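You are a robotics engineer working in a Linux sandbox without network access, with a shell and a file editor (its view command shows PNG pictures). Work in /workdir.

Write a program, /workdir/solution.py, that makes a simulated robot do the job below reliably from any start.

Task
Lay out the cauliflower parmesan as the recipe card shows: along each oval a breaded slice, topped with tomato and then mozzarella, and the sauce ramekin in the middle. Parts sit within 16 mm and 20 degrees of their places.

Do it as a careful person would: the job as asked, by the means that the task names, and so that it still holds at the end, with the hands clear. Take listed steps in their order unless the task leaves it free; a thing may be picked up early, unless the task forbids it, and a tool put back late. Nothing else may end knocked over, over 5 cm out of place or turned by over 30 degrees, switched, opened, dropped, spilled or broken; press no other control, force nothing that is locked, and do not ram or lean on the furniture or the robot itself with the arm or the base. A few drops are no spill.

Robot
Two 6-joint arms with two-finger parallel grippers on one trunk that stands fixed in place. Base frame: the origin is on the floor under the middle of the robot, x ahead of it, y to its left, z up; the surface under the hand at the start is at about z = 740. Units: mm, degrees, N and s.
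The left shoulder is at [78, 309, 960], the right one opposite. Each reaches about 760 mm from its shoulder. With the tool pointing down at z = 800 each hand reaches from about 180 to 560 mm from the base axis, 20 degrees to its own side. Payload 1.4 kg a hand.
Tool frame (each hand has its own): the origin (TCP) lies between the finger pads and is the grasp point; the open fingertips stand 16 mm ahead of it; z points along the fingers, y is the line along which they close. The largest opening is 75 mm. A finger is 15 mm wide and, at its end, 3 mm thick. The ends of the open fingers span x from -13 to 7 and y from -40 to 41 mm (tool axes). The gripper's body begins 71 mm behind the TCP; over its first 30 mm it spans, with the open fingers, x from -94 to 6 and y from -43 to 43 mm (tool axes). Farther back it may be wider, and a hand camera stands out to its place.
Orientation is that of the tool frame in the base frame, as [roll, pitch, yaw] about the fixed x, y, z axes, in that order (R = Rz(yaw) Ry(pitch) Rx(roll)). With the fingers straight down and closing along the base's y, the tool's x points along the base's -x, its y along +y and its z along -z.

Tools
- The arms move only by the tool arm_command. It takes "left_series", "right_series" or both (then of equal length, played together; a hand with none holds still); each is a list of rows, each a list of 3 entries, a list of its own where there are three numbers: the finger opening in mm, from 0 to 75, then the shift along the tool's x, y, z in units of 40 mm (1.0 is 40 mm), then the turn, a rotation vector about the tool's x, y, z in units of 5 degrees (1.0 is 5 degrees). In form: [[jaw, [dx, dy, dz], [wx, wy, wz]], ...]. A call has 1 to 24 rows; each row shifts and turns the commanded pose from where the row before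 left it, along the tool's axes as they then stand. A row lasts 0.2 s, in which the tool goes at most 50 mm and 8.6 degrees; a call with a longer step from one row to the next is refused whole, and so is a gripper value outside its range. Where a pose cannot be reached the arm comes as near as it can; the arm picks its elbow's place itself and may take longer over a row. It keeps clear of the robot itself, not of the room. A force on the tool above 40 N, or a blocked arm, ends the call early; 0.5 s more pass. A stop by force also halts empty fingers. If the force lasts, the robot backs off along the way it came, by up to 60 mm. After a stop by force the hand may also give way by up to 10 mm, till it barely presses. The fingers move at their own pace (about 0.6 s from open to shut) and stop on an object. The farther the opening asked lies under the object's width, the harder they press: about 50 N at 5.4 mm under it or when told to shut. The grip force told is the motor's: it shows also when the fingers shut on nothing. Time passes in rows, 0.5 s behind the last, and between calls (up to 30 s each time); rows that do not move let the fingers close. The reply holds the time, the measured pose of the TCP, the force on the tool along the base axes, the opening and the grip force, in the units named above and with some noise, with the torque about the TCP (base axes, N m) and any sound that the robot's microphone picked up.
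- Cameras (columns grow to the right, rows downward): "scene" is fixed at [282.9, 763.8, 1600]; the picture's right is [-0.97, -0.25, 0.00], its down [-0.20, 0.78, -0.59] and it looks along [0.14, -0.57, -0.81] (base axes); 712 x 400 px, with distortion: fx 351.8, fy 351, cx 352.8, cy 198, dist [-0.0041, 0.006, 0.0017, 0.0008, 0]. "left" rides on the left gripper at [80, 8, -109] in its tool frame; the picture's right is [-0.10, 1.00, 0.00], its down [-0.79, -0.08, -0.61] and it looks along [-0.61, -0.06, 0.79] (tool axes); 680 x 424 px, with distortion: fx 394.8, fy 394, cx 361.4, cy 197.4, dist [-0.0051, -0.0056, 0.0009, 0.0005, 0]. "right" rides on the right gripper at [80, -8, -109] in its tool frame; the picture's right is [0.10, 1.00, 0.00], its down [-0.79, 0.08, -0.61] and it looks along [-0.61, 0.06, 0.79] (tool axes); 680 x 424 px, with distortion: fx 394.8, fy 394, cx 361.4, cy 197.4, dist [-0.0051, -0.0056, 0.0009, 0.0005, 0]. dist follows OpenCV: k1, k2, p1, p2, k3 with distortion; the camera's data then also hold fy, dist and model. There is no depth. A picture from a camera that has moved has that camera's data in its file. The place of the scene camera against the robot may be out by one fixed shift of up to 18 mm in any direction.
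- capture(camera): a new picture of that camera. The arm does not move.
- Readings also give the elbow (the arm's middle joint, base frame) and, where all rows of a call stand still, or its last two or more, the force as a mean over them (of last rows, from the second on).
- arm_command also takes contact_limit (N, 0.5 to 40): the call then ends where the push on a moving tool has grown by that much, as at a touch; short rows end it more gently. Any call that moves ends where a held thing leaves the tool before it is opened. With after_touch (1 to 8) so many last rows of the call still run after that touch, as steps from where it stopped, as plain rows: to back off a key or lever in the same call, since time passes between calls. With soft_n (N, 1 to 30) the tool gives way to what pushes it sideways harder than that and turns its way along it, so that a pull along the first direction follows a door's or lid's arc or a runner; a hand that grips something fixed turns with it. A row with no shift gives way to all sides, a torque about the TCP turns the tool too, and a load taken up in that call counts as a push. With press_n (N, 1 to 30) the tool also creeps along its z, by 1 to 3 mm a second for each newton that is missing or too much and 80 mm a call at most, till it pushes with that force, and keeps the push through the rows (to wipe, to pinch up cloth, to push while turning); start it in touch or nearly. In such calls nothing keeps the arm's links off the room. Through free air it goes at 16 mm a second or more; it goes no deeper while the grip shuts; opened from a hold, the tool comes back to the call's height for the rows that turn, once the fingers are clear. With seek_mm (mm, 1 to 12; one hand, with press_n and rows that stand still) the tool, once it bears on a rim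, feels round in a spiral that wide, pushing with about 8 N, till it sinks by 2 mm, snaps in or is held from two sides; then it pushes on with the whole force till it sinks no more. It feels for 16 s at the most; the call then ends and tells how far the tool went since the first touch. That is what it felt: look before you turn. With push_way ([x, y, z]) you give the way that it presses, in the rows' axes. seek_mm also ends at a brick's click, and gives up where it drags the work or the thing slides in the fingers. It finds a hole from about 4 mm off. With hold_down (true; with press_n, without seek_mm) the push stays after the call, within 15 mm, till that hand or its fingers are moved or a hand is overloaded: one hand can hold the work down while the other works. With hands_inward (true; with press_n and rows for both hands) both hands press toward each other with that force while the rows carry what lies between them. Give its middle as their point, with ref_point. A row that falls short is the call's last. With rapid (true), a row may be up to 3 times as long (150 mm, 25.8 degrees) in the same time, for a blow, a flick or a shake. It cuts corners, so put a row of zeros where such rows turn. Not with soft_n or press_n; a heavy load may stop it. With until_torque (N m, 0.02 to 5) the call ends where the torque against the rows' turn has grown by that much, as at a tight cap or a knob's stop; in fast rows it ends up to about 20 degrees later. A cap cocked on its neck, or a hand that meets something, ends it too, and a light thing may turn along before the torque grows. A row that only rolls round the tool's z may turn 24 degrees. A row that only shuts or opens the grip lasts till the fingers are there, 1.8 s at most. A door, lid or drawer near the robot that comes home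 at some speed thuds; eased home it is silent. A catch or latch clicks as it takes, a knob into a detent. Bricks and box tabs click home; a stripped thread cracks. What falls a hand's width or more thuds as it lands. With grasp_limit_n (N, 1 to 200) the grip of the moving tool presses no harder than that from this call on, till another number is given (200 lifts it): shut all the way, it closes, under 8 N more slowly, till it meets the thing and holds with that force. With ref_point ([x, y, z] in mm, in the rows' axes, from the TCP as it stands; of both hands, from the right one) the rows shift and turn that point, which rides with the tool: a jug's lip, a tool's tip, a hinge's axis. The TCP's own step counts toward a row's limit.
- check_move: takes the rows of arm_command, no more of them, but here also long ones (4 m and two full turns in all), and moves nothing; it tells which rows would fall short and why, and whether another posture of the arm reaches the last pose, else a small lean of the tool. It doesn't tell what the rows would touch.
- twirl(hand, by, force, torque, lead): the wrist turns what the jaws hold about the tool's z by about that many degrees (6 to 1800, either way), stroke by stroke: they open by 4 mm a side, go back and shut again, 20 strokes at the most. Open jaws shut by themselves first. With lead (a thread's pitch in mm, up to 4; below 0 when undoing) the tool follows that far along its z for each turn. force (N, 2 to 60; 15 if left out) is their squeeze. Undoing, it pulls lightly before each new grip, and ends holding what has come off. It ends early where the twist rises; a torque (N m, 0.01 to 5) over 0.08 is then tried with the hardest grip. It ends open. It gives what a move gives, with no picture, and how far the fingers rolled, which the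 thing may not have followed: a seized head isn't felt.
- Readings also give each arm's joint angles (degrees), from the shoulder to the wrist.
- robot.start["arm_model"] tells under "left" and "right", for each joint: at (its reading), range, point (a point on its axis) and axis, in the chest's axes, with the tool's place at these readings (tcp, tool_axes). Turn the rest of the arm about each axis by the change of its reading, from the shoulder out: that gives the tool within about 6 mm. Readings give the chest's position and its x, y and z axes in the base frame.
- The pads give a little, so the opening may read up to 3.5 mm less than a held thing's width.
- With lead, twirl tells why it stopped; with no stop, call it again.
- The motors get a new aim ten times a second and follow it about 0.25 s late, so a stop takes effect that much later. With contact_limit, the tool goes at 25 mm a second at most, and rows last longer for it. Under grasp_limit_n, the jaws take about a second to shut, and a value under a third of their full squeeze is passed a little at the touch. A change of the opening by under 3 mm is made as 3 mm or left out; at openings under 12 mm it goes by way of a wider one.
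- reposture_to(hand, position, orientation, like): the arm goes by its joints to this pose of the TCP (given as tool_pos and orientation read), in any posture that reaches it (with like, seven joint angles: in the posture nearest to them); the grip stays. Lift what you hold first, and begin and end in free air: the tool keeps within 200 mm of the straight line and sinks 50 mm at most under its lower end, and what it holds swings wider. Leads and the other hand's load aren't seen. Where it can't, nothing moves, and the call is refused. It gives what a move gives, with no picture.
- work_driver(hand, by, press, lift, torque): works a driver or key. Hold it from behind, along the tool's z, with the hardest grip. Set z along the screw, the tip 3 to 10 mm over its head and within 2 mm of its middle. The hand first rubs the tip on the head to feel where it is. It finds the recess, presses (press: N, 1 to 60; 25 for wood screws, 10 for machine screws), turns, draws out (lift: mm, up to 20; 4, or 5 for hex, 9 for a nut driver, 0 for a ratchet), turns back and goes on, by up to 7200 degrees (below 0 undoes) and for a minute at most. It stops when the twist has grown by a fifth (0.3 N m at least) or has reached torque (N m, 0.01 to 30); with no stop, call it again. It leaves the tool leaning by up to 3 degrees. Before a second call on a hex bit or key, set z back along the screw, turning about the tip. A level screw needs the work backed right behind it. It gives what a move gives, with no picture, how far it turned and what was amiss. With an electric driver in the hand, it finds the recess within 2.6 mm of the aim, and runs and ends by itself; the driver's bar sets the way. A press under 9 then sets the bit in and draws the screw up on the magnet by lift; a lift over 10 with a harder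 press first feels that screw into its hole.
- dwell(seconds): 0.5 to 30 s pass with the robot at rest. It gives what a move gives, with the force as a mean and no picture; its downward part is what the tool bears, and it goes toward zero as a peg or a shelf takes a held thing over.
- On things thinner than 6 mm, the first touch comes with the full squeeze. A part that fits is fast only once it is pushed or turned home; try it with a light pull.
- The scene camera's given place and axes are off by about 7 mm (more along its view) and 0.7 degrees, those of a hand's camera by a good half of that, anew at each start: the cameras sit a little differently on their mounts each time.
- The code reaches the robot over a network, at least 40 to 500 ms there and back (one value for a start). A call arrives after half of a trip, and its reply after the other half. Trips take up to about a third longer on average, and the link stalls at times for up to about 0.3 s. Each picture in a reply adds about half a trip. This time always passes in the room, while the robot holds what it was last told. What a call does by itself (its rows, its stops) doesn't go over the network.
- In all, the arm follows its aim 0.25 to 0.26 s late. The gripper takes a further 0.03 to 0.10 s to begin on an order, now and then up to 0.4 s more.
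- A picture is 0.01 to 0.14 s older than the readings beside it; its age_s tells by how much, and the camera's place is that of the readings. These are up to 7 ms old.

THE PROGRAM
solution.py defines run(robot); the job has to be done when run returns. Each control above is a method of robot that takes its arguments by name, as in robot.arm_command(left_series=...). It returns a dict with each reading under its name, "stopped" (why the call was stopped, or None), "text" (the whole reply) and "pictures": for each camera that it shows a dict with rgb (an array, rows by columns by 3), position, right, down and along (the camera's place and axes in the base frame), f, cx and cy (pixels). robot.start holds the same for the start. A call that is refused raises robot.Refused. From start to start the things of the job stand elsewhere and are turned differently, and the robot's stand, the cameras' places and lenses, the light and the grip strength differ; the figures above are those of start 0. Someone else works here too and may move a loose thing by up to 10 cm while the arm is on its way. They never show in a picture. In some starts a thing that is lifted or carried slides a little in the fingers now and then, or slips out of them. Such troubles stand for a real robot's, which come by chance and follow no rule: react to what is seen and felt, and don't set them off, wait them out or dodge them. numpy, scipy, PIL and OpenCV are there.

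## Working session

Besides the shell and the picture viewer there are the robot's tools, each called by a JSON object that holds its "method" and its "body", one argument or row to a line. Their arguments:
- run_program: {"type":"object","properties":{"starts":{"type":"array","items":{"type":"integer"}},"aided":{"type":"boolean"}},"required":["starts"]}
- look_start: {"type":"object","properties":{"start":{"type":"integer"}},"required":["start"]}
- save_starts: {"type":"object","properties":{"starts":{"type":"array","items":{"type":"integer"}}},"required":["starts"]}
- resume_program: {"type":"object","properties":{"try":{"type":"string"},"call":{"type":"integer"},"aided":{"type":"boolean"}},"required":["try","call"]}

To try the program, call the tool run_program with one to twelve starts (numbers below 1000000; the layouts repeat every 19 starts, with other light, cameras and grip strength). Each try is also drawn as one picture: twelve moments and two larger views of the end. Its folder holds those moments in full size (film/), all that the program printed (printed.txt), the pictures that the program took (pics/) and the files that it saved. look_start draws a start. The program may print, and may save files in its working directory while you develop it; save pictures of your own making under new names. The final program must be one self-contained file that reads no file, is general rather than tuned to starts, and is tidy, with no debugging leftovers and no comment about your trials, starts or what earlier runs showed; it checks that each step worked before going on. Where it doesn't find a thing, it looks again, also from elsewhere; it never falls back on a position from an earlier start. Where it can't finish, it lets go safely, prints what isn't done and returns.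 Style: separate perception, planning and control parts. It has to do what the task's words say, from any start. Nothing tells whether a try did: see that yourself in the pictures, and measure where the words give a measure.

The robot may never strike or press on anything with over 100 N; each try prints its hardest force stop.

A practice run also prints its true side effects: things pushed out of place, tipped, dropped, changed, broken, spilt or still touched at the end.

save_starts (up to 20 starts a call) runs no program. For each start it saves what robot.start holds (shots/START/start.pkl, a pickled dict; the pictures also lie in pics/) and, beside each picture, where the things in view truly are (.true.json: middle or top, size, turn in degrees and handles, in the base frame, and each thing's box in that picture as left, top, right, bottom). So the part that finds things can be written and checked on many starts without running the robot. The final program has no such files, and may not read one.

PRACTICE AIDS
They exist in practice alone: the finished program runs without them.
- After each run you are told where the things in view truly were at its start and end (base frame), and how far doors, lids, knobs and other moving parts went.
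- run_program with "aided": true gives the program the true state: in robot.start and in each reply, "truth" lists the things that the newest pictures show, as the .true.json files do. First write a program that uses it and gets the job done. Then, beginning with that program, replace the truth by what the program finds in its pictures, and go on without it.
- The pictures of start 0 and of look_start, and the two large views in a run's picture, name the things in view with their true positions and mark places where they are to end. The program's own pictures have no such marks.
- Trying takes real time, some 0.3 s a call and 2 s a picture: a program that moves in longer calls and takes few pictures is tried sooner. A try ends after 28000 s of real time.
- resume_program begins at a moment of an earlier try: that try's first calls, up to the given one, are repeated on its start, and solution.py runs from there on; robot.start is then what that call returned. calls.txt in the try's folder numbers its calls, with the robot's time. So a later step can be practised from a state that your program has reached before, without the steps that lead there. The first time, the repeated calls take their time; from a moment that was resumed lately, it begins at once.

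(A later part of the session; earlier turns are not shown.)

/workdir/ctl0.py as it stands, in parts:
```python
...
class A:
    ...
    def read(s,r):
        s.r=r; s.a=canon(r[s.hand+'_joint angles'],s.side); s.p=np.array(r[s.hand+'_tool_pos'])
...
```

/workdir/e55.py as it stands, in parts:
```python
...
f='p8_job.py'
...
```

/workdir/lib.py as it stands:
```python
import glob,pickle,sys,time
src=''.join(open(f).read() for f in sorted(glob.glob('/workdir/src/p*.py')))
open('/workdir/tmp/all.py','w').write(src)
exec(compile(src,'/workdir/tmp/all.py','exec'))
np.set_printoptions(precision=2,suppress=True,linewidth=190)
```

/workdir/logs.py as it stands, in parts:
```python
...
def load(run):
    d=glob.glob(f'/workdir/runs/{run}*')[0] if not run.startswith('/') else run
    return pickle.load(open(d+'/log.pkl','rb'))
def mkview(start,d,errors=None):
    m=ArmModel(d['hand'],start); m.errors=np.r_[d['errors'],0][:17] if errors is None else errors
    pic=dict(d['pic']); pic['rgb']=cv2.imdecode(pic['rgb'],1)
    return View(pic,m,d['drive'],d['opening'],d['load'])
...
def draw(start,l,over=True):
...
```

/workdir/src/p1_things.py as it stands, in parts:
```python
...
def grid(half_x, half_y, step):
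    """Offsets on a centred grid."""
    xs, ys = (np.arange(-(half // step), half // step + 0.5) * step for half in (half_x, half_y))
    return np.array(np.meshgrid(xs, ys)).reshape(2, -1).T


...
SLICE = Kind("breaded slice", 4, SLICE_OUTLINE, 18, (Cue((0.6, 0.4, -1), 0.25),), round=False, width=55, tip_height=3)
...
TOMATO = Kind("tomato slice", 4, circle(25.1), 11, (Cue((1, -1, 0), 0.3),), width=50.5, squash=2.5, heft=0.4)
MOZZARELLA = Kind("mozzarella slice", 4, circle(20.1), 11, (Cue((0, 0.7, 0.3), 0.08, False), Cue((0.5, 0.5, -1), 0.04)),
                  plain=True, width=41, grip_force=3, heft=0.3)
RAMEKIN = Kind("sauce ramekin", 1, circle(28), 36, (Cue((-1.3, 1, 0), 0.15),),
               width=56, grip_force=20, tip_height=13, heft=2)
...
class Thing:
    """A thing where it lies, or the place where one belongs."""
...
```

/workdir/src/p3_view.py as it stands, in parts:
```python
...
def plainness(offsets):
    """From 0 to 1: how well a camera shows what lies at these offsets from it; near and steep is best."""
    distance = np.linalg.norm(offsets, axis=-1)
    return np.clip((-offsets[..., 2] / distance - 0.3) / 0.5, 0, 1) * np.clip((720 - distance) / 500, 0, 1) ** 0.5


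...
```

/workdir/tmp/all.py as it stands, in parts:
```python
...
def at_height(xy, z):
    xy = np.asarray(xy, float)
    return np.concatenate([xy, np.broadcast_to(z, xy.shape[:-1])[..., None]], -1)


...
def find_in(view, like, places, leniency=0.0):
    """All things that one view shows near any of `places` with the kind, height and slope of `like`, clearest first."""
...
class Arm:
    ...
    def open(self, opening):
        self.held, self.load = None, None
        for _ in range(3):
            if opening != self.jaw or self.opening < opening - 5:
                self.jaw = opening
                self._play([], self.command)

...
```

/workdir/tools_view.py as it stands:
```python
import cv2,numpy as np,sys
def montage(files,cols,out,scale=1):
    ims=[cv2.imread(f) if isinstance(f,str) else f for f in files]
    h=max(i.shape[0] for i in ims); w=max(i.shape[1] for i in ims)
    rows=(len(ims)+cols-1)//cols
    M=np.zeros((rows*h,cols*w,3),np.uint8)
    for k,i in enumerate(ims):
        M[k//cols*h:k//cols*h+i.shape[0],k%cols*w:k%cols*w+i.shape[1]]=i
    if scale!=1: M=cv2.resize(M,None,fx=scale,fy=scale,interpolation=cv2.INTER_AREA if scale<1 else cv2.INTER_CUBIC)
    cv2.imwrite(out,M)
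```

{"method": "run_program", "body": {
  "starts": [55,58,62,63,54,59],
  "aided": true
}}

```text
start 55: the program ran to its end; ended at 2006 s after 730 calls; force stops 0; side effects: none; picture: runs/023_start55/film.png
truly, at the start (base frame, mm): lined baking sheet middle [430.0, 114.0, 747.0], turned -84.0 degrees; breaded cauliflower slice middle [365.0, 490.0, 753.0], turned -72.0 degrees; tomato slice middle [335.0, -228.0, 749.0], turned -91.0 degrees; vegan mozzarella slice middle [337.0, -155.0, 749.0], turned -91.0 degrees; breaded cauliflower slice middle [394.0, 376.0, 753.0], turned 101.0 degrees; tomato slice middle [437.0, -157.0, 749.0], turned -41.0 degrees; vegan mozzarella slice middle [334.0, -301.0, 749.0], turned -91.0 degrees; breaded cauliflower slice middle [462.0, 514.0, 753.0], turned 108.0 degrees; tomato slice middle [434.0, -303.0, 749.0], turned 9.0 degrees; vegan mozzarella slice middle [435.0, -230.0, 749.0], turned -91.0 degrees; breaded cauliflower slice middle [491.0, 400.0, 753.0], turned -79.0 degrees; tomato slice middle [535.0, -232.0, 749.0], turned 59.0 degrees; vegan mozzarella slice middle [534.0, -305.0, 749.0], turned -91.0 degrees; sauce ramekin middle [593.0, 425.0, 762.0], turned -76.0 degrees; topping tray middle [435.0, -230.0, 747.0], turned -91.0 degrees; cauliflower tray middle [481.0, 458.0, 747.0], turned -76.0 degrees
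truly, at the end (base frame, mm): lined baking sheet middle [430.0, 114.0, 747.0], turned -84.0 degrees; breaded cauliflower slice middle [371.0, 195.0, 753.0], turned -85.0 degrees; tomato slice middle [389.0, 22.0, 767.0], turned -63.0 degrees; vegan mozzarella slice middle [474.0, 204.0, 778.0], turned -45.0 degrees; breaded cauliflower slice middle [387.0, 20.0, 753.0], turned -83.0 degrees; tomato slice middle [478.0, 205.0, 767.0], turned -3.0 degrees; vegan mozzarella slice middle [389.0, 23.0, 778.0], turned 7.0 degrees; breaded cauliflower slice middle [468.0, 208.0, 753.0], turned -83.0 degrees; tomato slice middle [371.0, 196.0, 767.0], turned 16.0 degrees; vegan mozzarella slice middle [370.0, 197.0, 778.0], turned -107.0 degrees; breaded cauliflower slice middle [484.0, 34.0, 753.0], turned -85.0 degrees; tomato slice middle [490.0, 34.0, 767.0], turned 87.0 degrees; vegan mozzarella slice middle [490.0, 34.0, 778.0], turned 26.0 degrees; sauce ramekin middle [423.0, 117.0, 762.0], turned -127.0 degrees; cauliflower tray middle [481.0, 458.0, 747.0], turned -76.0 degrees; topping tray middle [435.0, -230.0, 747.0], turned -91.0 degrees
Looking again: a breaded slice slipped out.
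Looking again: a tomato slice does not lie between the fingers.
Looking again: a mozzarella slice does not lie between the fingers.
Looking again: a mozzarella slice does not lie between the fingers.
Looking again: a mozzarella slice does not lie between the fingers.
All parts are in place.
calls 730 time 2006.2 cpu 221 MB 355

start 58: the program ran to its end; ended at 1058 s after 467 calls; force stops 0; side effects: none; picture: runs/023_start58/film.png
truly, at the start (base frame, mm): lined baking sheet middle [330.0, 150.0, 747.0], turned -6.0 degrees; breaded cauliflower slice middle [288.0, 478.0, 753.0], turned -86.0 degrees; tomato slice middle [247.0, -163.0, 749.0], turned -88.0 degrees; vegan mozzarella slice middle [245.0, -90.0, 749.0], turned -88.0 degrees; breaded cauliflower slice middle [288.0, 360.0, 753.0], turned 87.0 degrees; tomato slice middle [345.0, -87.0, 749.0], turned -38.0 degrees; vegan mozzarella slice middle [250.0, -236.0, 749.0], turned -88.0 degrees; breaded cauliflower slice middle [388.0, 477.0, 753.0], turned 94.0 degrees; tomato slice middle [350.0, -233.0, 749.0], turned 12.0 degrees; vegan mozzarella slice middle [347.0, -160.0, 749.0], turned -88.0 degrees; breaded cauliflower slice middle [387.0, 359.0, 753.0], turned -93.0 degrees; tomato slice middle [447.0, -157.0, 749.0], turned 62.0 degrees; vegan mozzarella slice middle [449.0, -230.0, 749.0], turned -88.0 degrees; sauce ramekin middle [493.0, 358.0, 762.0], turned -90.0 degrees; cauliflower tray middle [393.0, 418.0, 747.0], turned -90.0 degrees; topping tray middle [347.0, -160.0, 747.0], turned -88.0 degrees
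truly, at the end (base frame, mm): lined baking sheet middle [330.0, 150.0, 747.0], turned -6.0 degrees; breaded cauliflower slice middle [252.0, 207.0, 753.0], turned -5.0 degrees; tomato slice middle [247.0, 209.0, 767.0], turned 177.0 degrees; vegan mozzarella slice middle [246.0, 208.0, 778.0], turned 177.0 degrees; breaded cauliflower slice middle [242.0, 105.0, 753.0], turned -6.0 degrees; tomato slice middle [423.0, 190.0, 767.0], turned -4.0 degrees; vegan mozzarella slice middle [240.0, 111.0, 778.0], turned -169.0 degrees; breaded cauliflower slice middle [427.0, 188.0, 753.0], turned -7.0 degrees; tomato slice middle [239.0, 109.0, 767.0], turned -44.0 degrees; vegan mozzarella slice middle [428.0, 189.0, 778.0], turned -44.0 degrees; breaded cauliflower slice middle [413.0, 89.0, 753.0], turned -8.0 degrees; tomato slice middle [414.0, 93.0, 767.0], turned 86.0 degrees; vegan mozzarella slice middle [414.0, 93.0, 778.0], turned -83.0 degrees; sauce ramekin middle [331.0, 149.0, 762.0], turned -120.0 degrees; cauliflower tray middle [393.0, 418.0, 747.0], turned -90.0 degrees; topping tray middle [347.0, -160.0, 747.0], turned -88.0 degrees
Looking again: a mozzarella slice does not lie between the fingers.
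All parts are in place.
calls 467 time 1057.7 cpu 60 MB 273

start 62: the program ran to its end; ended at 8003 s after 2888 calls; force stops 0; side effects: none; picture: runs/023_start62/film.png
truly, at the start (base frame, mm): lined baking sheet middle [391.0, 205.0, 747.0], turned 172.0 degrees; breaded cauliflower slice middle [324.0, 547.0, 753.0], turned -84.0 degrees; tomato slice middle [304.0, -112.0, 749.0], turned -93.0 degrees; vegan mozzarella slice middle [308.0, -39.0, 749.0], turned -93.0 degrees; breaded cauliflower slice middle [327.0, 429.0, 753.0], turned 89.0 degrees; tomato slice middle [408.0, -44.0, 749.0], turned -43.0 degrees; vegan mozzarella slice middle [300.0, -185.0, 749.0], turned -93.0 degrees; breaded cauliflower slice middle [424.0, 550.0, 753.0], turned 96.0 degrees; tomato slice middle [399.0, -190.0, 749.0], turned 7.0 degrees; vegan mozzarella slice middle [403.0, -117.0, 749.0], turned -93.0 degrees; breaded cauliflower slice middle [427.0, 432.0, 753.0], turned -91.0 degrees; tomato slice middle [503.0, -123.0, 749.0], turned 57.0 degrees; vegan mozzarella slice middle [499.0, -196.0, 749.0], turned -93.0 degrees; sauce ramekin middle [532.0, 434.0, 762.0], turned -88.0 degrees; topping tray middle [403.0, -117.0, 747.0], turned -93.0 degrees; cauliflower tray middle [430.0, 491.0, 747.0], turned -88.0 degrees
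truly, at the end (base frame, mm): lined baking sheet middle [391.0, 205.0, 747.0], turned 172.0 degrees; breaded cauliflower slice middle [316.0, 266.0, 753.0], turned -8.0 degrees; tomato slice middle [313.0, 268.0, 767.0], turned -41.0 degrees; vegan mozzarella slice middle [313.0, 267.0, 778.0], turned -42.0 degrees; breaded cauliflower slice middle [296.0, 175.0, 753.0], turned -11.0 degrees; tomato slice middle [491.0, 242.0, 767.0], turned 9.0 degrees; vegan mozzarella slice middle [474.0, 143.0, 778.0], turned -52.0 degrees; breaded cauliflower slice middle [489.0, 240.0, 753.0], turned -9.0 degrees; tomato slice middle [299.0, 168.0, 767.0], turned -12.0 degrees; vegan mozzarella slice middle [487.0, 242.0, 778.0], turned -52.0 degrees; breaded cauliflower slice middle [473.0, 144.0, 753.0], turned -10.0 degrees; tomato slice middle [470.0, 144.0, 767.0], turned 88.0 degrees; vegan mozzarella slice middle [300.0, 169.0, 778.0], turned 87.0 degrees; sauce ramekin middle [393.0, 206.0, 762.0], turned -128.0 degrees; cauliflower tray middle [430.0, 491.0, 747.0], turned -88.0 degrees; unbreaded cauliflower slice middle [529.0, 546.0, 752.0], turned -80.0 degrees
Looking again: a breaded slice slipped out.
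Looking again: a mozzarella slice does not lie between the fingers.
Looking again: a mozzarella slice is not where it was.
Looking again: a tomato slice is missing.
Looking again: a tomato slice is missing.
Looking again: a tomato slice is missing.
Looking again: a tomato slice is missing.
Looking again: a tomato slice is missing.
Looking again: a tomato slice is missing.
Looking again: a tomato slice is missing.
Looking again: a tomato slice is missing.
Looking again: a tomato slice is missing.
Looking again: a tomato slice is missing.
Looking again: a tomato slice is missing.
Looking again: a tomato slice is missing.
Looking again: a tomato slice is missing.
Looking again: a tomato slice is missing.
Looking again: a tomato slice is missing.
Looking again: a tomato slice is missing.
Looking again: a tomato slice is missing.
Looking again: a tomato slice is missing.
Looking again: a breaded slice is missing.
Looking again: a unbreaded slice does not lie between the fingers.
Looking again: a unbreaded slice slipped out.
Looking again: a breaded slice is missing.
Looking again: a breaded slice is missing.
Looking again: a tomato slice is missing.
Looking again: the fingers do not get down beside a tomato slice.
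Looking again: a mozzarella slice is missing.
All parts are in place.
calls 2888 time 8003.3 cpu 1424 MB 417

start 63: the program ran to its end; ended at 1363 s after 556 calls; force stops 0; side effects: none; picture: runs/023_start63/film.png
truly, at the start (base frame, mm): lined baking sheet middle [489.0, 193.0, 747.0], turned -165.0 degrees; breaded cauliflower slice middle [394.0, 592.0, 753.0], turned -86.0 degrees; tomato slice middle [393.0, -100.0, 749.0], turned -94.0 degrees; vegan mozzarella slice middle [398.0, -27.0, 749.0], turned -94.0 degrees; breaded cauliflower slice middle [396.0, 474.0, 753.0], turned 87.0 degrees; tomato slice middle [498.0, -34.0, 749.0], turned -44.0 degrees; vegan mozzarella slice middle [388.0, -173.0, 749.0], turned -94.0 degrees; breaded cauliflower slice middle [495.0, 593.0, 753.0], turned 94.0 degrees; tomato slice middle [488.0, -180.0, 749.0], turned 6.0 degrees; vegan mozzarella slice middle [493.0, -107.0, 749.0], turned -94.0 degrees; breaded cauliflower slice middle [495.0, 475.0, 753.0], turned -93.0 degrees; tomato slice middle [593.0, -114.0, 749.0], turned 56.0 degrees; vegan mozzarella slice middle [588.0, -187.0, 749.0], turned -94.0 degrees; sauce ramekin middle [601.0, 475.0, 762.0], turned -90.0 degrees; topping tray middle [493.0, -107.0, 747.0], turned -94.0 degrees; cauliflower tray middle [500.0, 534.0, 747.0], turned -90.0 degrees
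truly, at the end (base frame, mm): lined baking sheet middle [489.0, 193.0, 747.0], turned -165.0 degrees; breaded cauliflower slice middle [420.0, 122.0, 753.0], turned 12.0 degrees; tomato slice middle [564.0, 264.0, 767.0], turned -51.0 degrees; vegan mozzarella slice middle [396.0, 218.0, 778.0], turned -61.0 degrees; breaded cauliflower slice middle [394.0, 219.0, 753.0], turned 12.0 degrees; tomato slice middle [588.0, 168.0, 767.0], turned -1.0 degrees; vegan mozzarella slice middle [590.0, 167.0, 778.0], turned -50.0 degrees; breaded cauliflower slice middle [592.0, 166.0, 753.0], turned 12.0 degrees; tomato slice middle [417.0, 125.0, 767.0], turned 9.0 degrees; vegan mozzarella slice middle [564.0, 263.0, 778.0], turned -61.0 degrees; breaded cauliflower slice middle [568.0, 264.0, 753.0], turned 13.0 degrees; tomato slice middle [393.0, 224.0, 767.0], turned 88.0 degrees; vegan mozzarella slice middle [419.0, 126.0, 778.0], turned -70.0 degrees; sauce ramekin middle [490.0, 193.0, 762.0], turned -129.0 degrees; cauliflower tray middle [500.0, 534.0, 747.0], turned -90.0 degrees
Looking again: a breaded slice slipped out.
Looking again: a breaded slice does not lie between the fingers.
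All parts are in place.
calls 556 time 1363.4 cpu 71 MB 283

start 54: the program ran to its end; ended at 1222 s after 508 calls; force stops 0; side effects: none; picture: runs/023_start54/film.png
truly, at the start (base frame, mm): lined baking sheet middle [528.0, 164.0, 747.0], turned -80.0 degrees; breaded cauliflower slice middle [379.0, 574.0, 753.0], turned -88.0 degrees; tomato slice middle [398.0, -158.0, 749.0], turned -89.0 degrees; vegan mozzarella slice middle [397.0, -85.0, 749.0], turned -89.0 degrees; breaded cauliflower slice middle [376.0, 456.0, 753.0], turned 85.0 degrees; tomato slice middle [497.0, -83.0, 749.0], turned -39.0 degrees; vegan mozzarella slice middle [399.0, -231.0, 749.0], turned -89.0 degrees; breaded cauliflower slice middle [479.0, 571.0, 753.0], turned 92.0 degrees; tomato slice middle [499.0, -229.0, 749.0], turned 11.0 degrees; vegan mozzarella slice middle [498.0, -156.0, 749.0], turned -89.0 degrees; breaded cauliflower slice middle [476.0, 453.0, 753.0], turned -95.0 degrees; tomato slice middle [598.0, -155.0, 749.0], turned 61.0 degrees; vegan mozzarella slice middle [599.0, -228.0, 749.0], turned -89.0 degrees; sauce ramekin middle [581.0, 449.0, 762.0], turned -92.0 degrees; cauliflower tray middle [483.0, 512.0, 747.0], turned -92.0 degrees; unbreaded cauliflower slice middle [583.0, 561.0, 752.0], turned -84.0 degrees
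truly, at the end (base frame, mm): lined baking sheet middle [528.0, 164.0, 747.0], turned -80.0 degrees; breaded cauliflower slice middle [463.0, 241.0, 753.0], turned -81.0 degrees; tomato slice middle [468.0, 242.0, 767.0], turned -49.0 degrees; vegan mozzarella slice middle [466.0, 242.0, 778.0], turned -48.0 degrees; breaded cauliflower slice middle [496.0, 68.0, 753.0], turned -81.0 degrees; tomato slice middle [561.0, 259.0, 767.0], turned 11.0 degrees; vegan mozzarella slice middle [596.0, 85.0, 778.0], turned -50.0 degrees; breaded cauliflower slice middle [595.0, 84.0, 753.0], turned -82.0 degrees; tomato slice middle [496.0, 70.0, 767.0], turned 1.0 degrees; vegan mozzarella slice middle [569.0, 259.0, 778.0], turned -39.0 degrees; breaded cauliflower slice middle [558.0, 257.0, 753.0], turned -82.0 degrees; tomato slice middle [592.0, 85.0, 767.0], turned 90.0 degrees; vegan mozzarella slice middle [495.0, 72.0, 778.0], turned -9.0 degrees; sauce ramekin middle [529.0, 165.0, 762.0], turned -131.0 degrees; cauliflower tray middle [483.0, 512.0, 747.0], turned -92.0 degrees; topping tray middle [498.0, -156.0, 747.0], turned -89.0 degrees
All parts are in place.
calls 508 time 1221.7 cpu 64 MB 273

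start 59: the program ran to its end; ended at 1108 s after 459 calls; force stops 0; side effects: none; picture: runs/023_start59/film.png
truly, at the start (base frame, mm): lined baking sheet middle [491.0, 279.0, 747.0], turned -107.0 degrees; breaded cauliflower slice middle [426.0, 670.0, 753.0], turned -88.0 degrees; tomato slice middle [393.0, -90.0, 749.0], turned -86.0 degrees; vegan mozzarella slice middle [387.0, -18.0, 749.0], turned -86.0 degrees; breaded cauliflower slice middle [423.0, 552.0, 753.0], turned 85.0 degrees; tomato slice middle [487.0, -10.0, 749.0], turned -36.0 degrees; vegan mozzarella slice middle [398.0, -163.0, 749.0], turned -86.0 degrees; breaded cauliflower slice middle [526.0, 667.0, 753.0], turned 92.0 degrees; tomato slice middle [498.0, -155.0, 749.0], turned 14.0 degrees; vegan mozzarella slice middle [492.0, -83.0, 749.0], turned -86.0 degrees; breaded cauliflower slice middle [523.0, 550.0, 753.0], turned -95.0 degrees; tomato slice middle [592.0, -75.0, 749.0], turned 64.0 degrees; vegan mozzarella slice middle [598.0, -148.0, 749.0], turned -86.0 degrees; sauce ramekin middle [628.0, 545.0, 762.0], turned -92.0 degrees; topping tray middle [492.0, -83.0, 747.0], turned -86.0 degrees; cauliflower tray middle [530.0, 608.0, 747.0], turned -92.0 degrees
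truly, at the end (base frame, mm): lined baking sheet middle [491.0, 279.0, 747.0], turned -107.0 degrees; breaded cauliflower slice middle [470.0, 379.0, 753.0], turned -109.0 degrees; tomato slice middle [471.0, 378.0, 767.0], turned -21.0 degrees; vegan mozzarella slice middle [467.0, 376.0, 778.0], turned -32.0 degrees; breaded cauliflower slice middle [415.0, 207.0, 753.0], turned -105.0 degrees; tomato slice middle [563.0, 347.0, 767.0], turned 18.0 degrees; vegan mozzarella slice middle [509.0, 180.0, 778.0], turned -52.0 degrees; breaded cauliflower slice middle [512.0, 180.0, 753.0], turned -108.0 degrees; tomato slice middle [507.0, 181.0, 767.0], turned 48.0 degrees; vegan mozzarella slice middle [565.0, 348.0, 778.0], turned -42.0 degrees; breaded cauliflower slice middle [563.0, 348.0, 753.0], turned -109.0 degrees; tomato slice middle [414.0, 208.0, 767.0], turned 89.0 degrees; vegan mozzarella slice middle [416.0, 210.0, 778.0], turned 9.0 degrees; sauce ramekin middle [495.0, 277.0, 762.0], turned -121.0 degrees; cauliflower tray middle [530.0, 608.0, 747.0], turned -92.0 degrees
All parts are in place.
calls 459 time 1108.1 cpu 59 MB 275
```

```bash
cd /workdir && python ev.py 023; grep -vE "sighting|calibrated" runs/023_start62/trace.txt | awk '/mozzarella slice \[/{f=1} f' | head -75 | cut -c1-400
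```

```text
023_start54 b 4.6 yaw 2 t 4.5 v 7.0 s 1.4 | picks 14 views 116 maxF 8 sounds 
023_start55 b 5.4 yaw 1 t 7.7 v 4.4 s 7.6 | picks 14 views 194 maxF 8 sounds 
023_start58 b 6.5 yaw 2 t 2.6 v 5.5 s 1.4 | picks 13 views 114 maxF 8 sounds 
023_start59 b 3.5 yaw 2 t 6.1 v 4.1 s 4.5 | picks 14 views 110 maxF 8 sounds 
023_start62 b 7.3 yaw 3 t 5.9 v 3.4 s 2.2 | picks 18 views 905 maxF 9 sounds 
023_start63 b 6.9 yaw 3 t 5.8 v 5.0 s 1.0 | picks 16 views 120 maxF 8 sounds 
#358 left mozzarella slice [312.8 -37.1] -> [317.1 268. ] cost 0.0 [312.1 -35.8 762.  300.    5. ] 60.0
   #364 confirm [ 0.  -0.6]  views 1
   #369 look [-0.3 -0.3]
   #372 down [311.8 -36.7 762. ] gap [-0.5  1.1  0.9] w 60.2 0.1
   #373 grip 40.0 3.5
   #377 place [ 0.5 -0.2] 0.1 views 1
   #381 down [316.3 268.  789.6] gap [-0.7  0.3 -0.5] w 39.9 3.4
   #386 confirm [0.4 1.3]  views 1
#386 left mozzarella slice [ 407.6 -116.4] -> [491.  242.4] cost 0.3 [ 405.5 -113.9  762.6  310.    15. ] 60.0
   #388 confirm [-0.4  0.1]  views 1
   #392 look [0.6 1. ]
   #393 down [ 405.7 -112.8  762.6] gap [-1.   2.9 -1.3] w 60.0 0.0
   #394 grip 40.0 6.6
   #398 place [ 0.2 -0.5] -0.1 views 1
   #401 down [488.1 242.4 792.5] gap [-0.8  0.7 -0.8] w 40.0 6.5
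   #406 confirm [-0.7  1.3]  views 1
#406 left mozzarella slice [ 304.  -184.8] -> [476.6 143. ] cost 0.3 [ 302.4 -182.   762.6  300.    15. ] 60.0
   #409 confirm [0.  1.7]  views 1
   #413 look [0.3 0. ]
   #416 down [ 302.7 -180.3  762.6] gap [-1.4  1.9  1.3] w 60.0 0.4
   #417 grip 39.8 4.1
   #421 place [0.3 0.8] 0.1 views 1
   #424 down [473.8 144.8 789.9] gap [-1.8  0.4 -0.6] w 39.8 4.1
   #429 confirm [0.9 1.3]  views 1
#429 right mozzarella slice [ 501.9 -194.8] -> [302.7 169.4] cost 0.3 [ 499.5 -196.9  762.6   40.    15. ] 60.0
   #435 confirm [ 1.2 -0.7]  views 2
Looking again: a mozzarella slice does not lie between the fingers.
#440 survey [ 503.1 -195.5]
   sheet [397.  206.1] -8.4 trays [(array([433.1, 492.6]), 2), (array([ 408.8, -119.8]), -3)]
   s(537,436,744)0.84 u(532,548,744,-76,r0.12)0.74 b(305,169,744,-9,r0.32)0.90 b(495,241,744,-9,r0.32)0.95 b(479,145,744,-10,r0.32)0.87 b(322,268,744,-5,r0.33)0.89 t(496,243,762)0.93 t(319,269,762)0.87 t(304,172,762)0.96 t(476,144,762)0.94 m(318,269,773)0.98 m(491,244,773)0.79 m(478,145,773)0.90 m(503,-195,744)0.73
   things 14 [ 503.4 -194.9] 744.0 (0, 0) 0.7266989577994294
#451 right mozzarella slice [ 503.4 -194.9] -> [302.7 169.4] cost 0.4 [ 501.4 -192.4  762.6  310.    15. ] 60.0
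   #453 confirm [-0.1  0.7]  views 1
   #456 look [-0.1 -1. ]
   #459 down [ 501.2 -192.7  762.6] gap [-0.1 -0.5  0.9] w 60.0 0.1
   #460 grip 40.0 6.3
   #464 place [-0.7 -0.1] -0.0 views 1
   #468 down [300.5 166.5 790.2] gap [-0.7 -1.3  0.3] w 40.0 6.6
Looking again: a mozzarella slice is not where it was.
#478 survey [302.5 169. ]
   sheet [397.3 205.9] -8.3 trays [(array([433.1, 492.6]), 2), (array([ 408.7, -119.1]), -3)]
   s(537,436,744)0.84 u(532,548,744,-76,r0.12)0.74 b(305,167,744,-9,r0.32)0.90 b(495,241,744,-9,r0.32)0.95 b(479,145,744,-10,r0.32)0.87 b(322,267,744,-5,r0.33)0.89 t(496,243,762)0.93 t(319,269,762)0.87 t(476,144,762)0.94 m(319,268,773)0.98 m(491,243,773)0.79 m(478,145,773)0.90
   faint [('m', array([308., 173.]), 762, 0.28), ('m', array([309., 174.]), 762, 0.28), ('m', array([221., 213.]), 740, 0.15), ('m', array([378., 124.]), 754, 0.09)]
   sheet [396.3 204.8] -8.4 trays [(array([434.6, 491.6]), 2), (array([ 408.7, -117.6]), -4)]
   s(538,433,744)0.84 u(534,546,744,-76,r0.12)0.74 b(307,171,744,-11,r0.32)0.90 b(494,240,744,-9,r0.32)0.95 b(478,144,744,-10,r0.32)0.87 b(321,266,744,-5,r0.33)0.89 t(495,241,762)0.93 t(318,268,762)0.87 t(475,143,762)0.94 m(318,268,773)0.98 m(491,242,773)0.79 m(478,144,773)0.90
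   faint [('m', array([ 548., -226.]), 748, np.float64(0.47)), ('m', array([ 269., -210.]), 747, np.float64(0.43)), ('m', array([319., 302.]), 727, np.float64(0.42)), ('m', array([471., 340.]), 740, 0.4)]
   things 12 [477.6 144. ] 773.0 (0, 0) 0.8954095403241874
Looking again: a tomato slice is missing.
#584 survey None
   sheet [396.4 205.9] -8.4 trays [(array([434.6, 490.1]), 2), (array([ 408.7, -117.6]), -4)]
   s(538,434,744)0.84 u(534,546,744,-76,r0.12)0.74 b(303,168,744,-9,r0.32)0.90 b(494,241,744,-9,r0.32)0.95 b(478,145,744,-10,r0.32)0.87 b(321,267,744,-5,r0.33)0.89 t(495,243,762)0.93 t(318,269,762)0.87 t(475,144,762)0.94 m(318,269,773)0.98 m(491,243,773)0.79 m(478,144,773)0.90
   faint [('m', array([566., 586.]), 741, np.float64(0.49)), ('m', array([568., 587.]), 739, np.float64(0.47)), ('m', array([306., 168.]), 762, 0.45), ('m', array([305., 168.]), 762, 0.44)]
   things 12 [477.9 144.1] 773.0 (0, 0) 0.8954095403241874
Looking again: a tomato slice is missing.
#670 survey None
   sheet [397.2 205.9] -8.4 trays [(array([434.6, 490.1]), 2), (array([ 408.7, -117.6]), -4)]
   s(538,434,744)0.84 u(533,546,744,-75,r0.12)0.74 b(305,169,744,-11,r0.32)0.90 b(495,241,744,-9,r0.32)0.95 b(479,145,744,-10,r0.32)0.87 b(322,267,744,-5,r0.33)0.89 t(496,242,762)0.93 t(319,269,762)0.87 t(476,144,762)0.94 m(318,270,773)0.98 m(491,242,773)0.79 m(478,145,773)0.90
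   faint [('m', array([ 222., -135.]), 734, np.float64(0.4)), ('m', array([500., 641.]), 740, 0.4), ('m', array([304., 167.]), 762, 0.36), ('m', array([302., 166.]), 762, 0.35)]
   things 12 [477.8 144.7] 773.0 (0, 0) 0.8954095403241874
Looking again: a tomato slice is missing.
#756 survey None
   sheet [396.1 205.3] -8.4 trays [(array([434.6, 491.6]), 2), (array([ 408.7, -117.6]), -4)]
   s(538,434,744)0.84 u(532,545,744,-79,r0.12)0.74 b(305,168,744,-10,r0.32)0.90 b(494,240,744,-9,r0.32)0.95 b(478,144,744,-10,r0.32)0.87 b(321,267,744,-5,r0.33)0.89 t(495,242,762)0.93 t(318,268,762)0.87 t(475,143,762)0.94 m(317,269,773)0.98 m(491,242,773)0.79 m(478,145,773)0.90
   faint [('m', array([303., 169.]), 762, 0.46), ('m', array([276., 226.]), 738, np.float64(0.46)), ('m', array([303., 170.]), 762, 0.45), ('m', array([302., 171.]), 762, 0.45)]
   things 12 [477.6 144.7] 773.0 (0, 0) 0.8954095403241874
Looking again: a tomato slice is missing.
#842 survey None
   sheet [396.6 205. ] -8.5 trays [(array([434.6, 490.6]), 2), (array([ 408.7, -117.6]), -4)]
   s(538,434,744)0.84 u(533,546,744,-77,r0.12)0.74 b(306,168,744,-12,r0.32)0.90 b(494,240,744,-9,r0.32)0.95 b(478,144,744,-10,r0.32)0.87 b(322,267,744,-5,r0.33)0.89 t(495,242,762)0.93 t(319,268,762)0.87 t(475,143,762)0.94 m(318,269,773)0.98 m(491,242,773)0.79 m(477,144,773)0.90
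   faint [('m', array([ 523., -280.]), 740, 0.43), ('m', array([224., 355.]), 740, 0.41), ('m', array([ 221., -185.]), 731, np.float64(0.4)), ('m', array([223., 355.]), 740, 0.4)]
   things 12 [477.1 144.2] 773.0 (0, 0) 0.8954095403241874
Looking again: a tomato slice is missing.
#925 survey None
   sheet [396.5 205.4] -8.5 trays [(array([433.1, 490.6]), 2), (array([ 408.7, -117.6]), -4)]
   s(538,433,744)0.84 u(532,545,744,-81,r0.12)0.74 b(305,168,744,-9,r0.32)0.90 b(494,240,744,-9,r0.32)0.95 b(478,144,744,-10,r0.32)0.87 b(322,267,744,-5,r0.33)0.89 t(495,242,762)0.93 t(319,268,762)0.87 t(475,143,762)0.94 m(317,268,773)0.98 m(491,241,773)0.79 m(478,144,773)0.90
```

```bash
cd /workdir && python - <<'EOF'
from logs import *
start,L=load('023_start62')
print([l[1] for l in L if l[0]=='view' and 436<l[1]<495])
ns=[l[1] for l in L if l[0]=='view' and (436<l[1]<441 or 469<l[1]<490)][:8]
start2,L2=load('023_start55'); tr=open('runs/023_start55/trace.txt').read()
import re
m=[int(x) for x in re.findall(r'between the fingers.\n#(\d+) survey',tr)]; print(m)
start3,L3=load('023_start58'); m3=[int(x) for x in re.findall(r'between the fingers.\n#(\d+) survey',open('runs/023_start58/trace.txt').read())]
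ims=[draw(start,l,False) for l in L if l[0]=='view' and l[1] in ns[:7]]
for st,LL,mm in((start2,L2,m),(start3,L3,m3)):
  for n in mm: ims.append(draw(st,[l for l in LL if l[0]=='view' and l[1]<=n][-1],False))
montage(ims,3,'tmp/a.png',0.75)
EOF
```

```text
[439, 444, 446, 448, 451, 453, 456, 464, 473, 475, 478, 480, 482, 487, 490, 492]
[394, 491, 532, 600]
```

View /workdir/tmp/a.png

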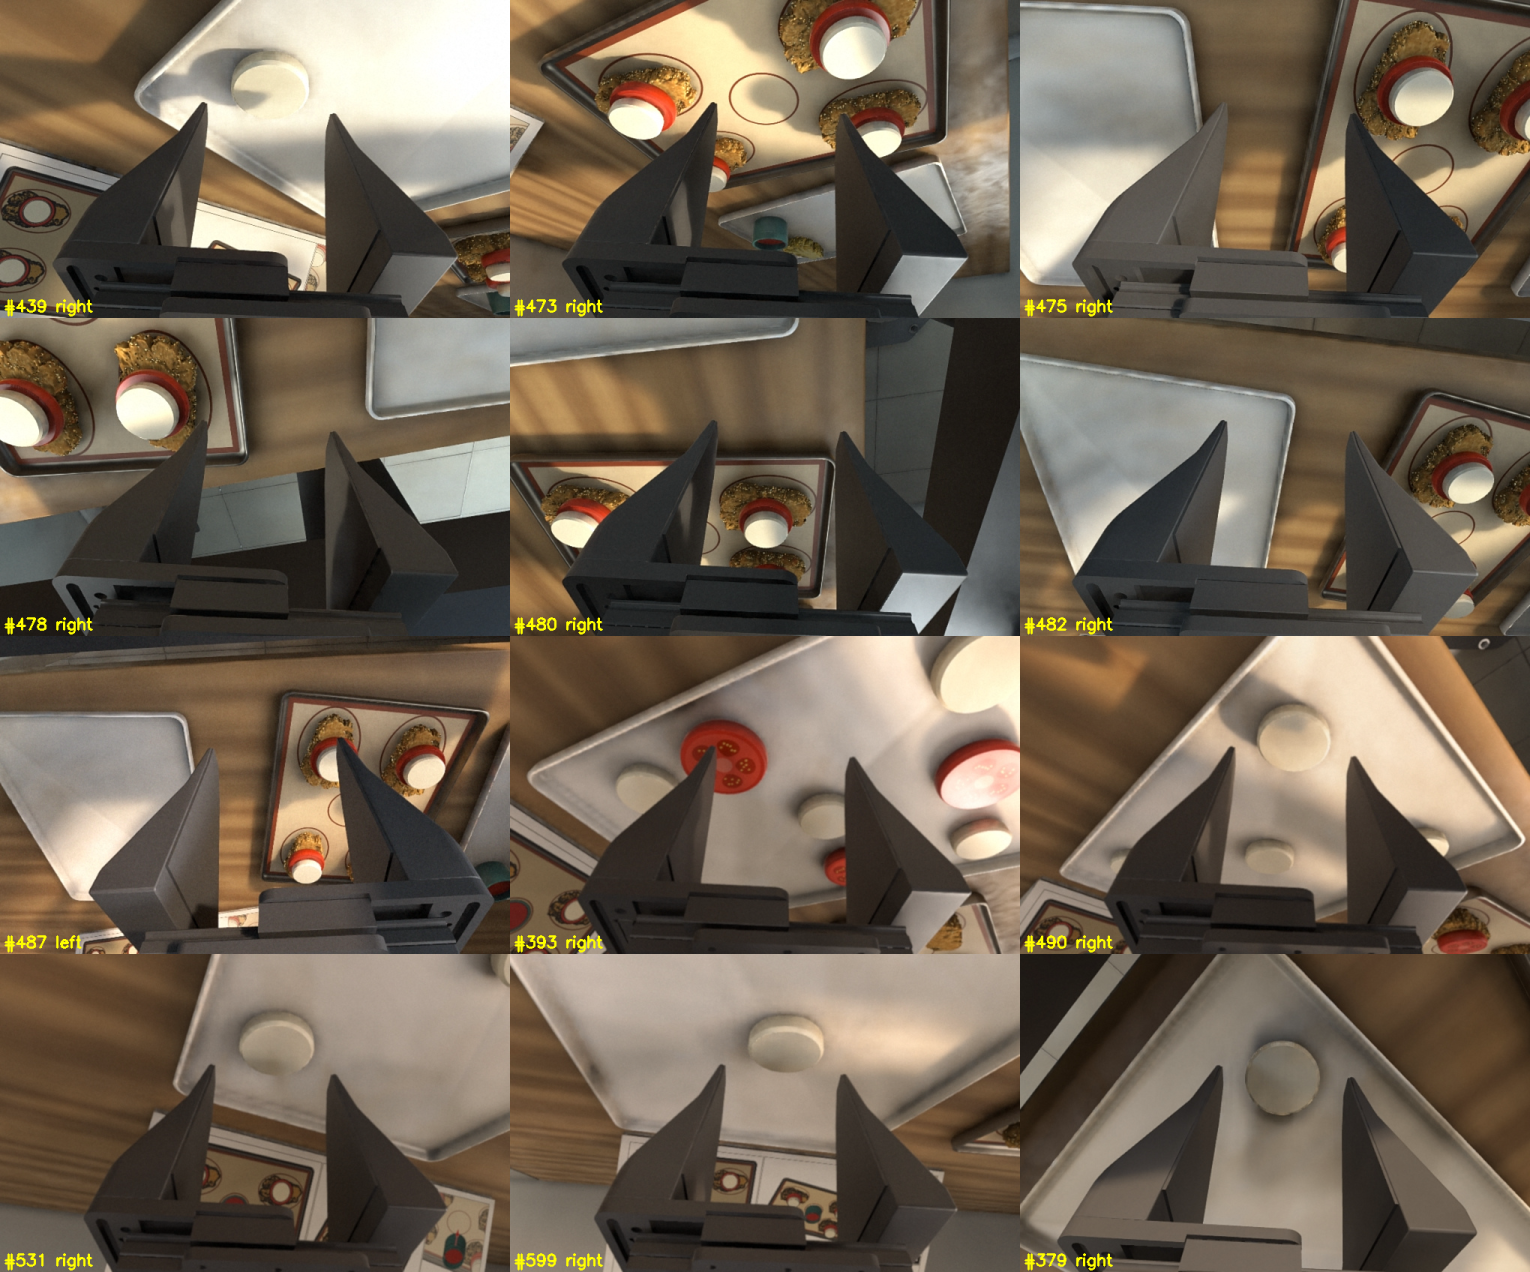

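```bash
cd /workdir && cat > t44.py <<'EOF'
from logs import *
import re
RAWM=replace(MOZZARELLA,plain=False)
_hc=has_colour
import lib
lib.has_colour=lambda k,r,y:_hc(MOZZARELLA if k is RAWM else k,r,y)
for run in ('023_start55','023_start58','023_start62','023_start63','022_start57','022_start60','022_start61','022_start62'):
    start,L=load(run); tr=open(f'runs/{run}/trace.txt').read()
    for k,n,x,y in re.findall(r'a (\w+) \w+ does not lie between the fingers.\n#(\d+) survey \[ *(\S+) +(\S+) *\]',tr)[:4]:
        l=[l for l in L if l[0]=='view' and l[1]<=int(n)][-1]; v=mkview(start,l[2]); xy=np.array([float(x),float(y)])
        kinds={'tomato':[TOMATO],'mozzarella':[MOZZARELLA,RAWM],'breaded':[SLICE],'sauce':[RAMEKIN],'unbreaded':[]}[k]
        print(run,l[1],k,'lean %.0f'%l[2]['pose'][4],'plain %.2f'%plainness(at_height(xy,755)-v.position),[[((f.xy-xy).round(1),round(f.score,2)) for f in find_in(v,Thing(K,xy),xy+grid(24,24,4),0.3)[:1]] for K in kinds])
EOF
python t44.py; grep -E "calibrated|sighting" runs/023_start55/trace.txt runs/022_start55/trace.txt | cut -c1-170; grep -E "^#.*(left|right)|look|confirm" runs/023_start55/trace.txt | sed -n '17,70p' | cut -c1-110
```

```text
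023_start55 393 tomato lean 6 plain 1.00 [[]]
023_start55 490 mozzarella lean 6 plain 1.00 [[(array([0.3, 0. ]), 0.4)], [(array([0.3, 0. ]), 0.87)]]
023_start55 531 mozzarella lean 16 plain 0.82 [[], [(array([-0.3,  0.9]), 0.88)]]
023_start55 599 mozzarella lean 26 plain 0.56 [[], [(array([-0.7,  0.6]), 0.76)]]
023_start58 379 mozzarella lean -20 plain 1.00 [[(array([1.4, 0.9]), 0.43)], [(array([1.4, 0.9]), 0.69)]]
023_start62 439 mozzarella lean 16 plain 0.86 [[(array([ 1.8, 21.4]), 0.34)], [(array([ 1. , -0.7]), 0.74)]]
023_start62 2166 unbreaded lean 2 plain 1.00 []
023_start63 207 breaded lean -5 plain 1.00 [[]]
022_start57 193 breaded lean -10 plain 1.00 [[]]
022_start60 471 sauce lean 12 plain 1.00 [[]]
022_start61 370 mozzarella lean 21 plain 0.70 [[], [(array([ 3.7, 22. ]), 0.34)]]
022_start62 251 breaded lean 6 plain 1.00 [[(array([20.7, 22. ]), 0.94)]]
022_start62 631 mozzarella lean 5 plain 1.00 [[], [(array([-24.9, -13.7]), 0.72)]]
runs/023_start55/trace.txt:   sighting left 236 0.91 0 [421.3  98.7 -86.9]
runs/023_start55/trace.txt:   sighting right 183 0.90 0 [409.2 113.5 -83.8]
runs/023_start55/trace.txt:   calibrated #167 [ 1.5 -0.   0.7  4.1  0.1  2.8  0.8 -0.8  6.  -0.1 -0.1 -0.1  0.2  0.3  1.9  0.8 -0.6] cpu 132
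runs/023_start55/trace.txt:   calibrated #167 [ 2.1  0.2  0.5  0.1 -1.1  2.5  5.5 -2.2 -5.1 -0.4 -0.2 -0.2  0.4  0.2  2.   0.8 -1.1] cpu 132
runs/022_start55/trace.txt:   sighting left 235 0.91 0 [422.   98.6 -86.8]
runs/022_start55/trace.txt:   sighting right 183 0.90 0 [409.5 113.3 -83.8]
runs/022_start55/trace.txt:   calibrated #125 [ 1.6  0.   0.6  4.1  0.   2.9  0.8 -0.9  6.  -0.1 -0.  -0.   0.2  0.3  1.8  0.8 -0.6] cpu 57
runs/022_start55/trace.txt:   calibrated #125 [ 2.   0.2  0.3  0.1 -1.2  2.7  5.4 -2.1 -5.  -0.4 -0.2 -0.2  0.4  0.2  1.9  0.8 -1.1] cpu 57
   #342 confirm [-4.   1.3] 2.0 views 1
   #345 look [0.7 0. ]
   #360 confirm [-2.   0.9] -0.0 views 1
#360 right tomato slice [ 530.1 -220.9] -> [474.9  39.9] cost 0.3 [ 526.9 -221.5  762.6   10.    15. ] 69.5
   #364 confirm [-0.3  1.3]  views 1
   #370 look [ 0. -1.]
   #388 confirm [1.4 3.3]  views 1
#388 right tomato slice [ 430.3 -293.8] -> [375.4  29.1] cost 0.1 [ 429.5 -295.   762.    60.     5. ] 69.5
   #390 confirm [ 0.4 -0.7]  views 1
#404 right tomato slice [ 330.1 -222.4] -> [375.4  29.1] cost 0.0 [ 328.8 -222.9  762.    20.     5. ] 69.5
   #407 confirm [0.4 0.4]  views 1
   #410 look [-0.6  0. ]
   #427 confirm [-0.4 -0.1]  views 1
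#427 left tomato slice [ 429.8 -147.9] -> [451.6 215.3] cost 1.0 [ 426.7 -144.2  762.7  310.    25. ] 69.5
   #433 confirm [-3.  -0.7]  views 1
   #438 look [-0.4  2.3]
   #460 confirm [ 9.2 -0.6]  views 2
#460 right tomato slice [ 467.4 -298. ] -> [352.9 203.4] cost 1.1 [ 464.3 -301.7  762.7   50.    25. ] 69.5
   #464 confirm [2.3 1.4]  views 1
   #467 look [-0.4 -0.3]
   #484 confirm [ 1.  -0.3]  views 1
#484 right mozzarella slice [ 329.9 -293.7] -> [375.   27.7] cost 0.0 [ 328.9 -294.6  762.    40.     5. ] 60.
   #486 confirm [-0.3 -2.3]  views 1
#505 right mozzarella slice [ 330.  -294.9] -> [375.4  27. ] cost 0.1 [ 329.1 -293.8  762.   310.     5. ] 60.
   #508 confirm [0.3 1.1]  views 1
   #511 look [ 0.4 -0.9]
   #526 confirm [-1.4  0.7]  views 1
#526 right mozzarella slice [ 530.  -292.7] -> [474.5  41.7] cost 0.3 [ 527.  -293.8  762.6   20.    15. ] 60.
   #528 confirm [ 0.3 -0.7]  views 1
#541 left mozzarella slice [ 328.  -149.6] -> [451.  216.1] cost 0.2 [ 326.8 -147.6  762.4  300.    10. ] 60.0
   #547 confirm [-0.6  1.1]  views 1
   #551 look [-1.3  2.7]
   #568 confirm [ 2.7 -1.2]  views 1
#568 right mozzarella slice [ 528.9 -292. ] -> [475.5  42.2] cost 0.5 [ 528.3 -288.9  762.6  280.    15. ] 60.
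   #572 confirm [2.3 0. ]  views 1
   #578 look [ 0.6 -0.3]
   #594 confirm [1.6 2.1]  views 1
#594 right mozzarella slice [ 430.9 -219.2] -> [352.1 202.7] cost 1.0 [ 426.  -220.1  762.7   10.    25. ] 60.
   #596 confirm [-2.  -2.3]  views 1
#657 right mozzarella slice [ 428.6 -221.2] -> [354.1 200.8] cost 1.1 [ 426.9 -225.8  762.7   70.    25. ] 60.
   #661 confirm [ 2.  -0.4]  views 1
   #664 look [-0.7 -0.7]
   #681 confirm [-0.1  0.4]  views 1
#681 left sauce ramekin [576.6 437.6] -> [413.7 121.2] cost 0.3 [573.4 437.  774.1  10.   15. ] 75.0
   #686 confirm [4.3 3. ]  views 1
   #690 look [2.5 2.3]
   #707 confirm [-4.1  2.9]  views 2
```

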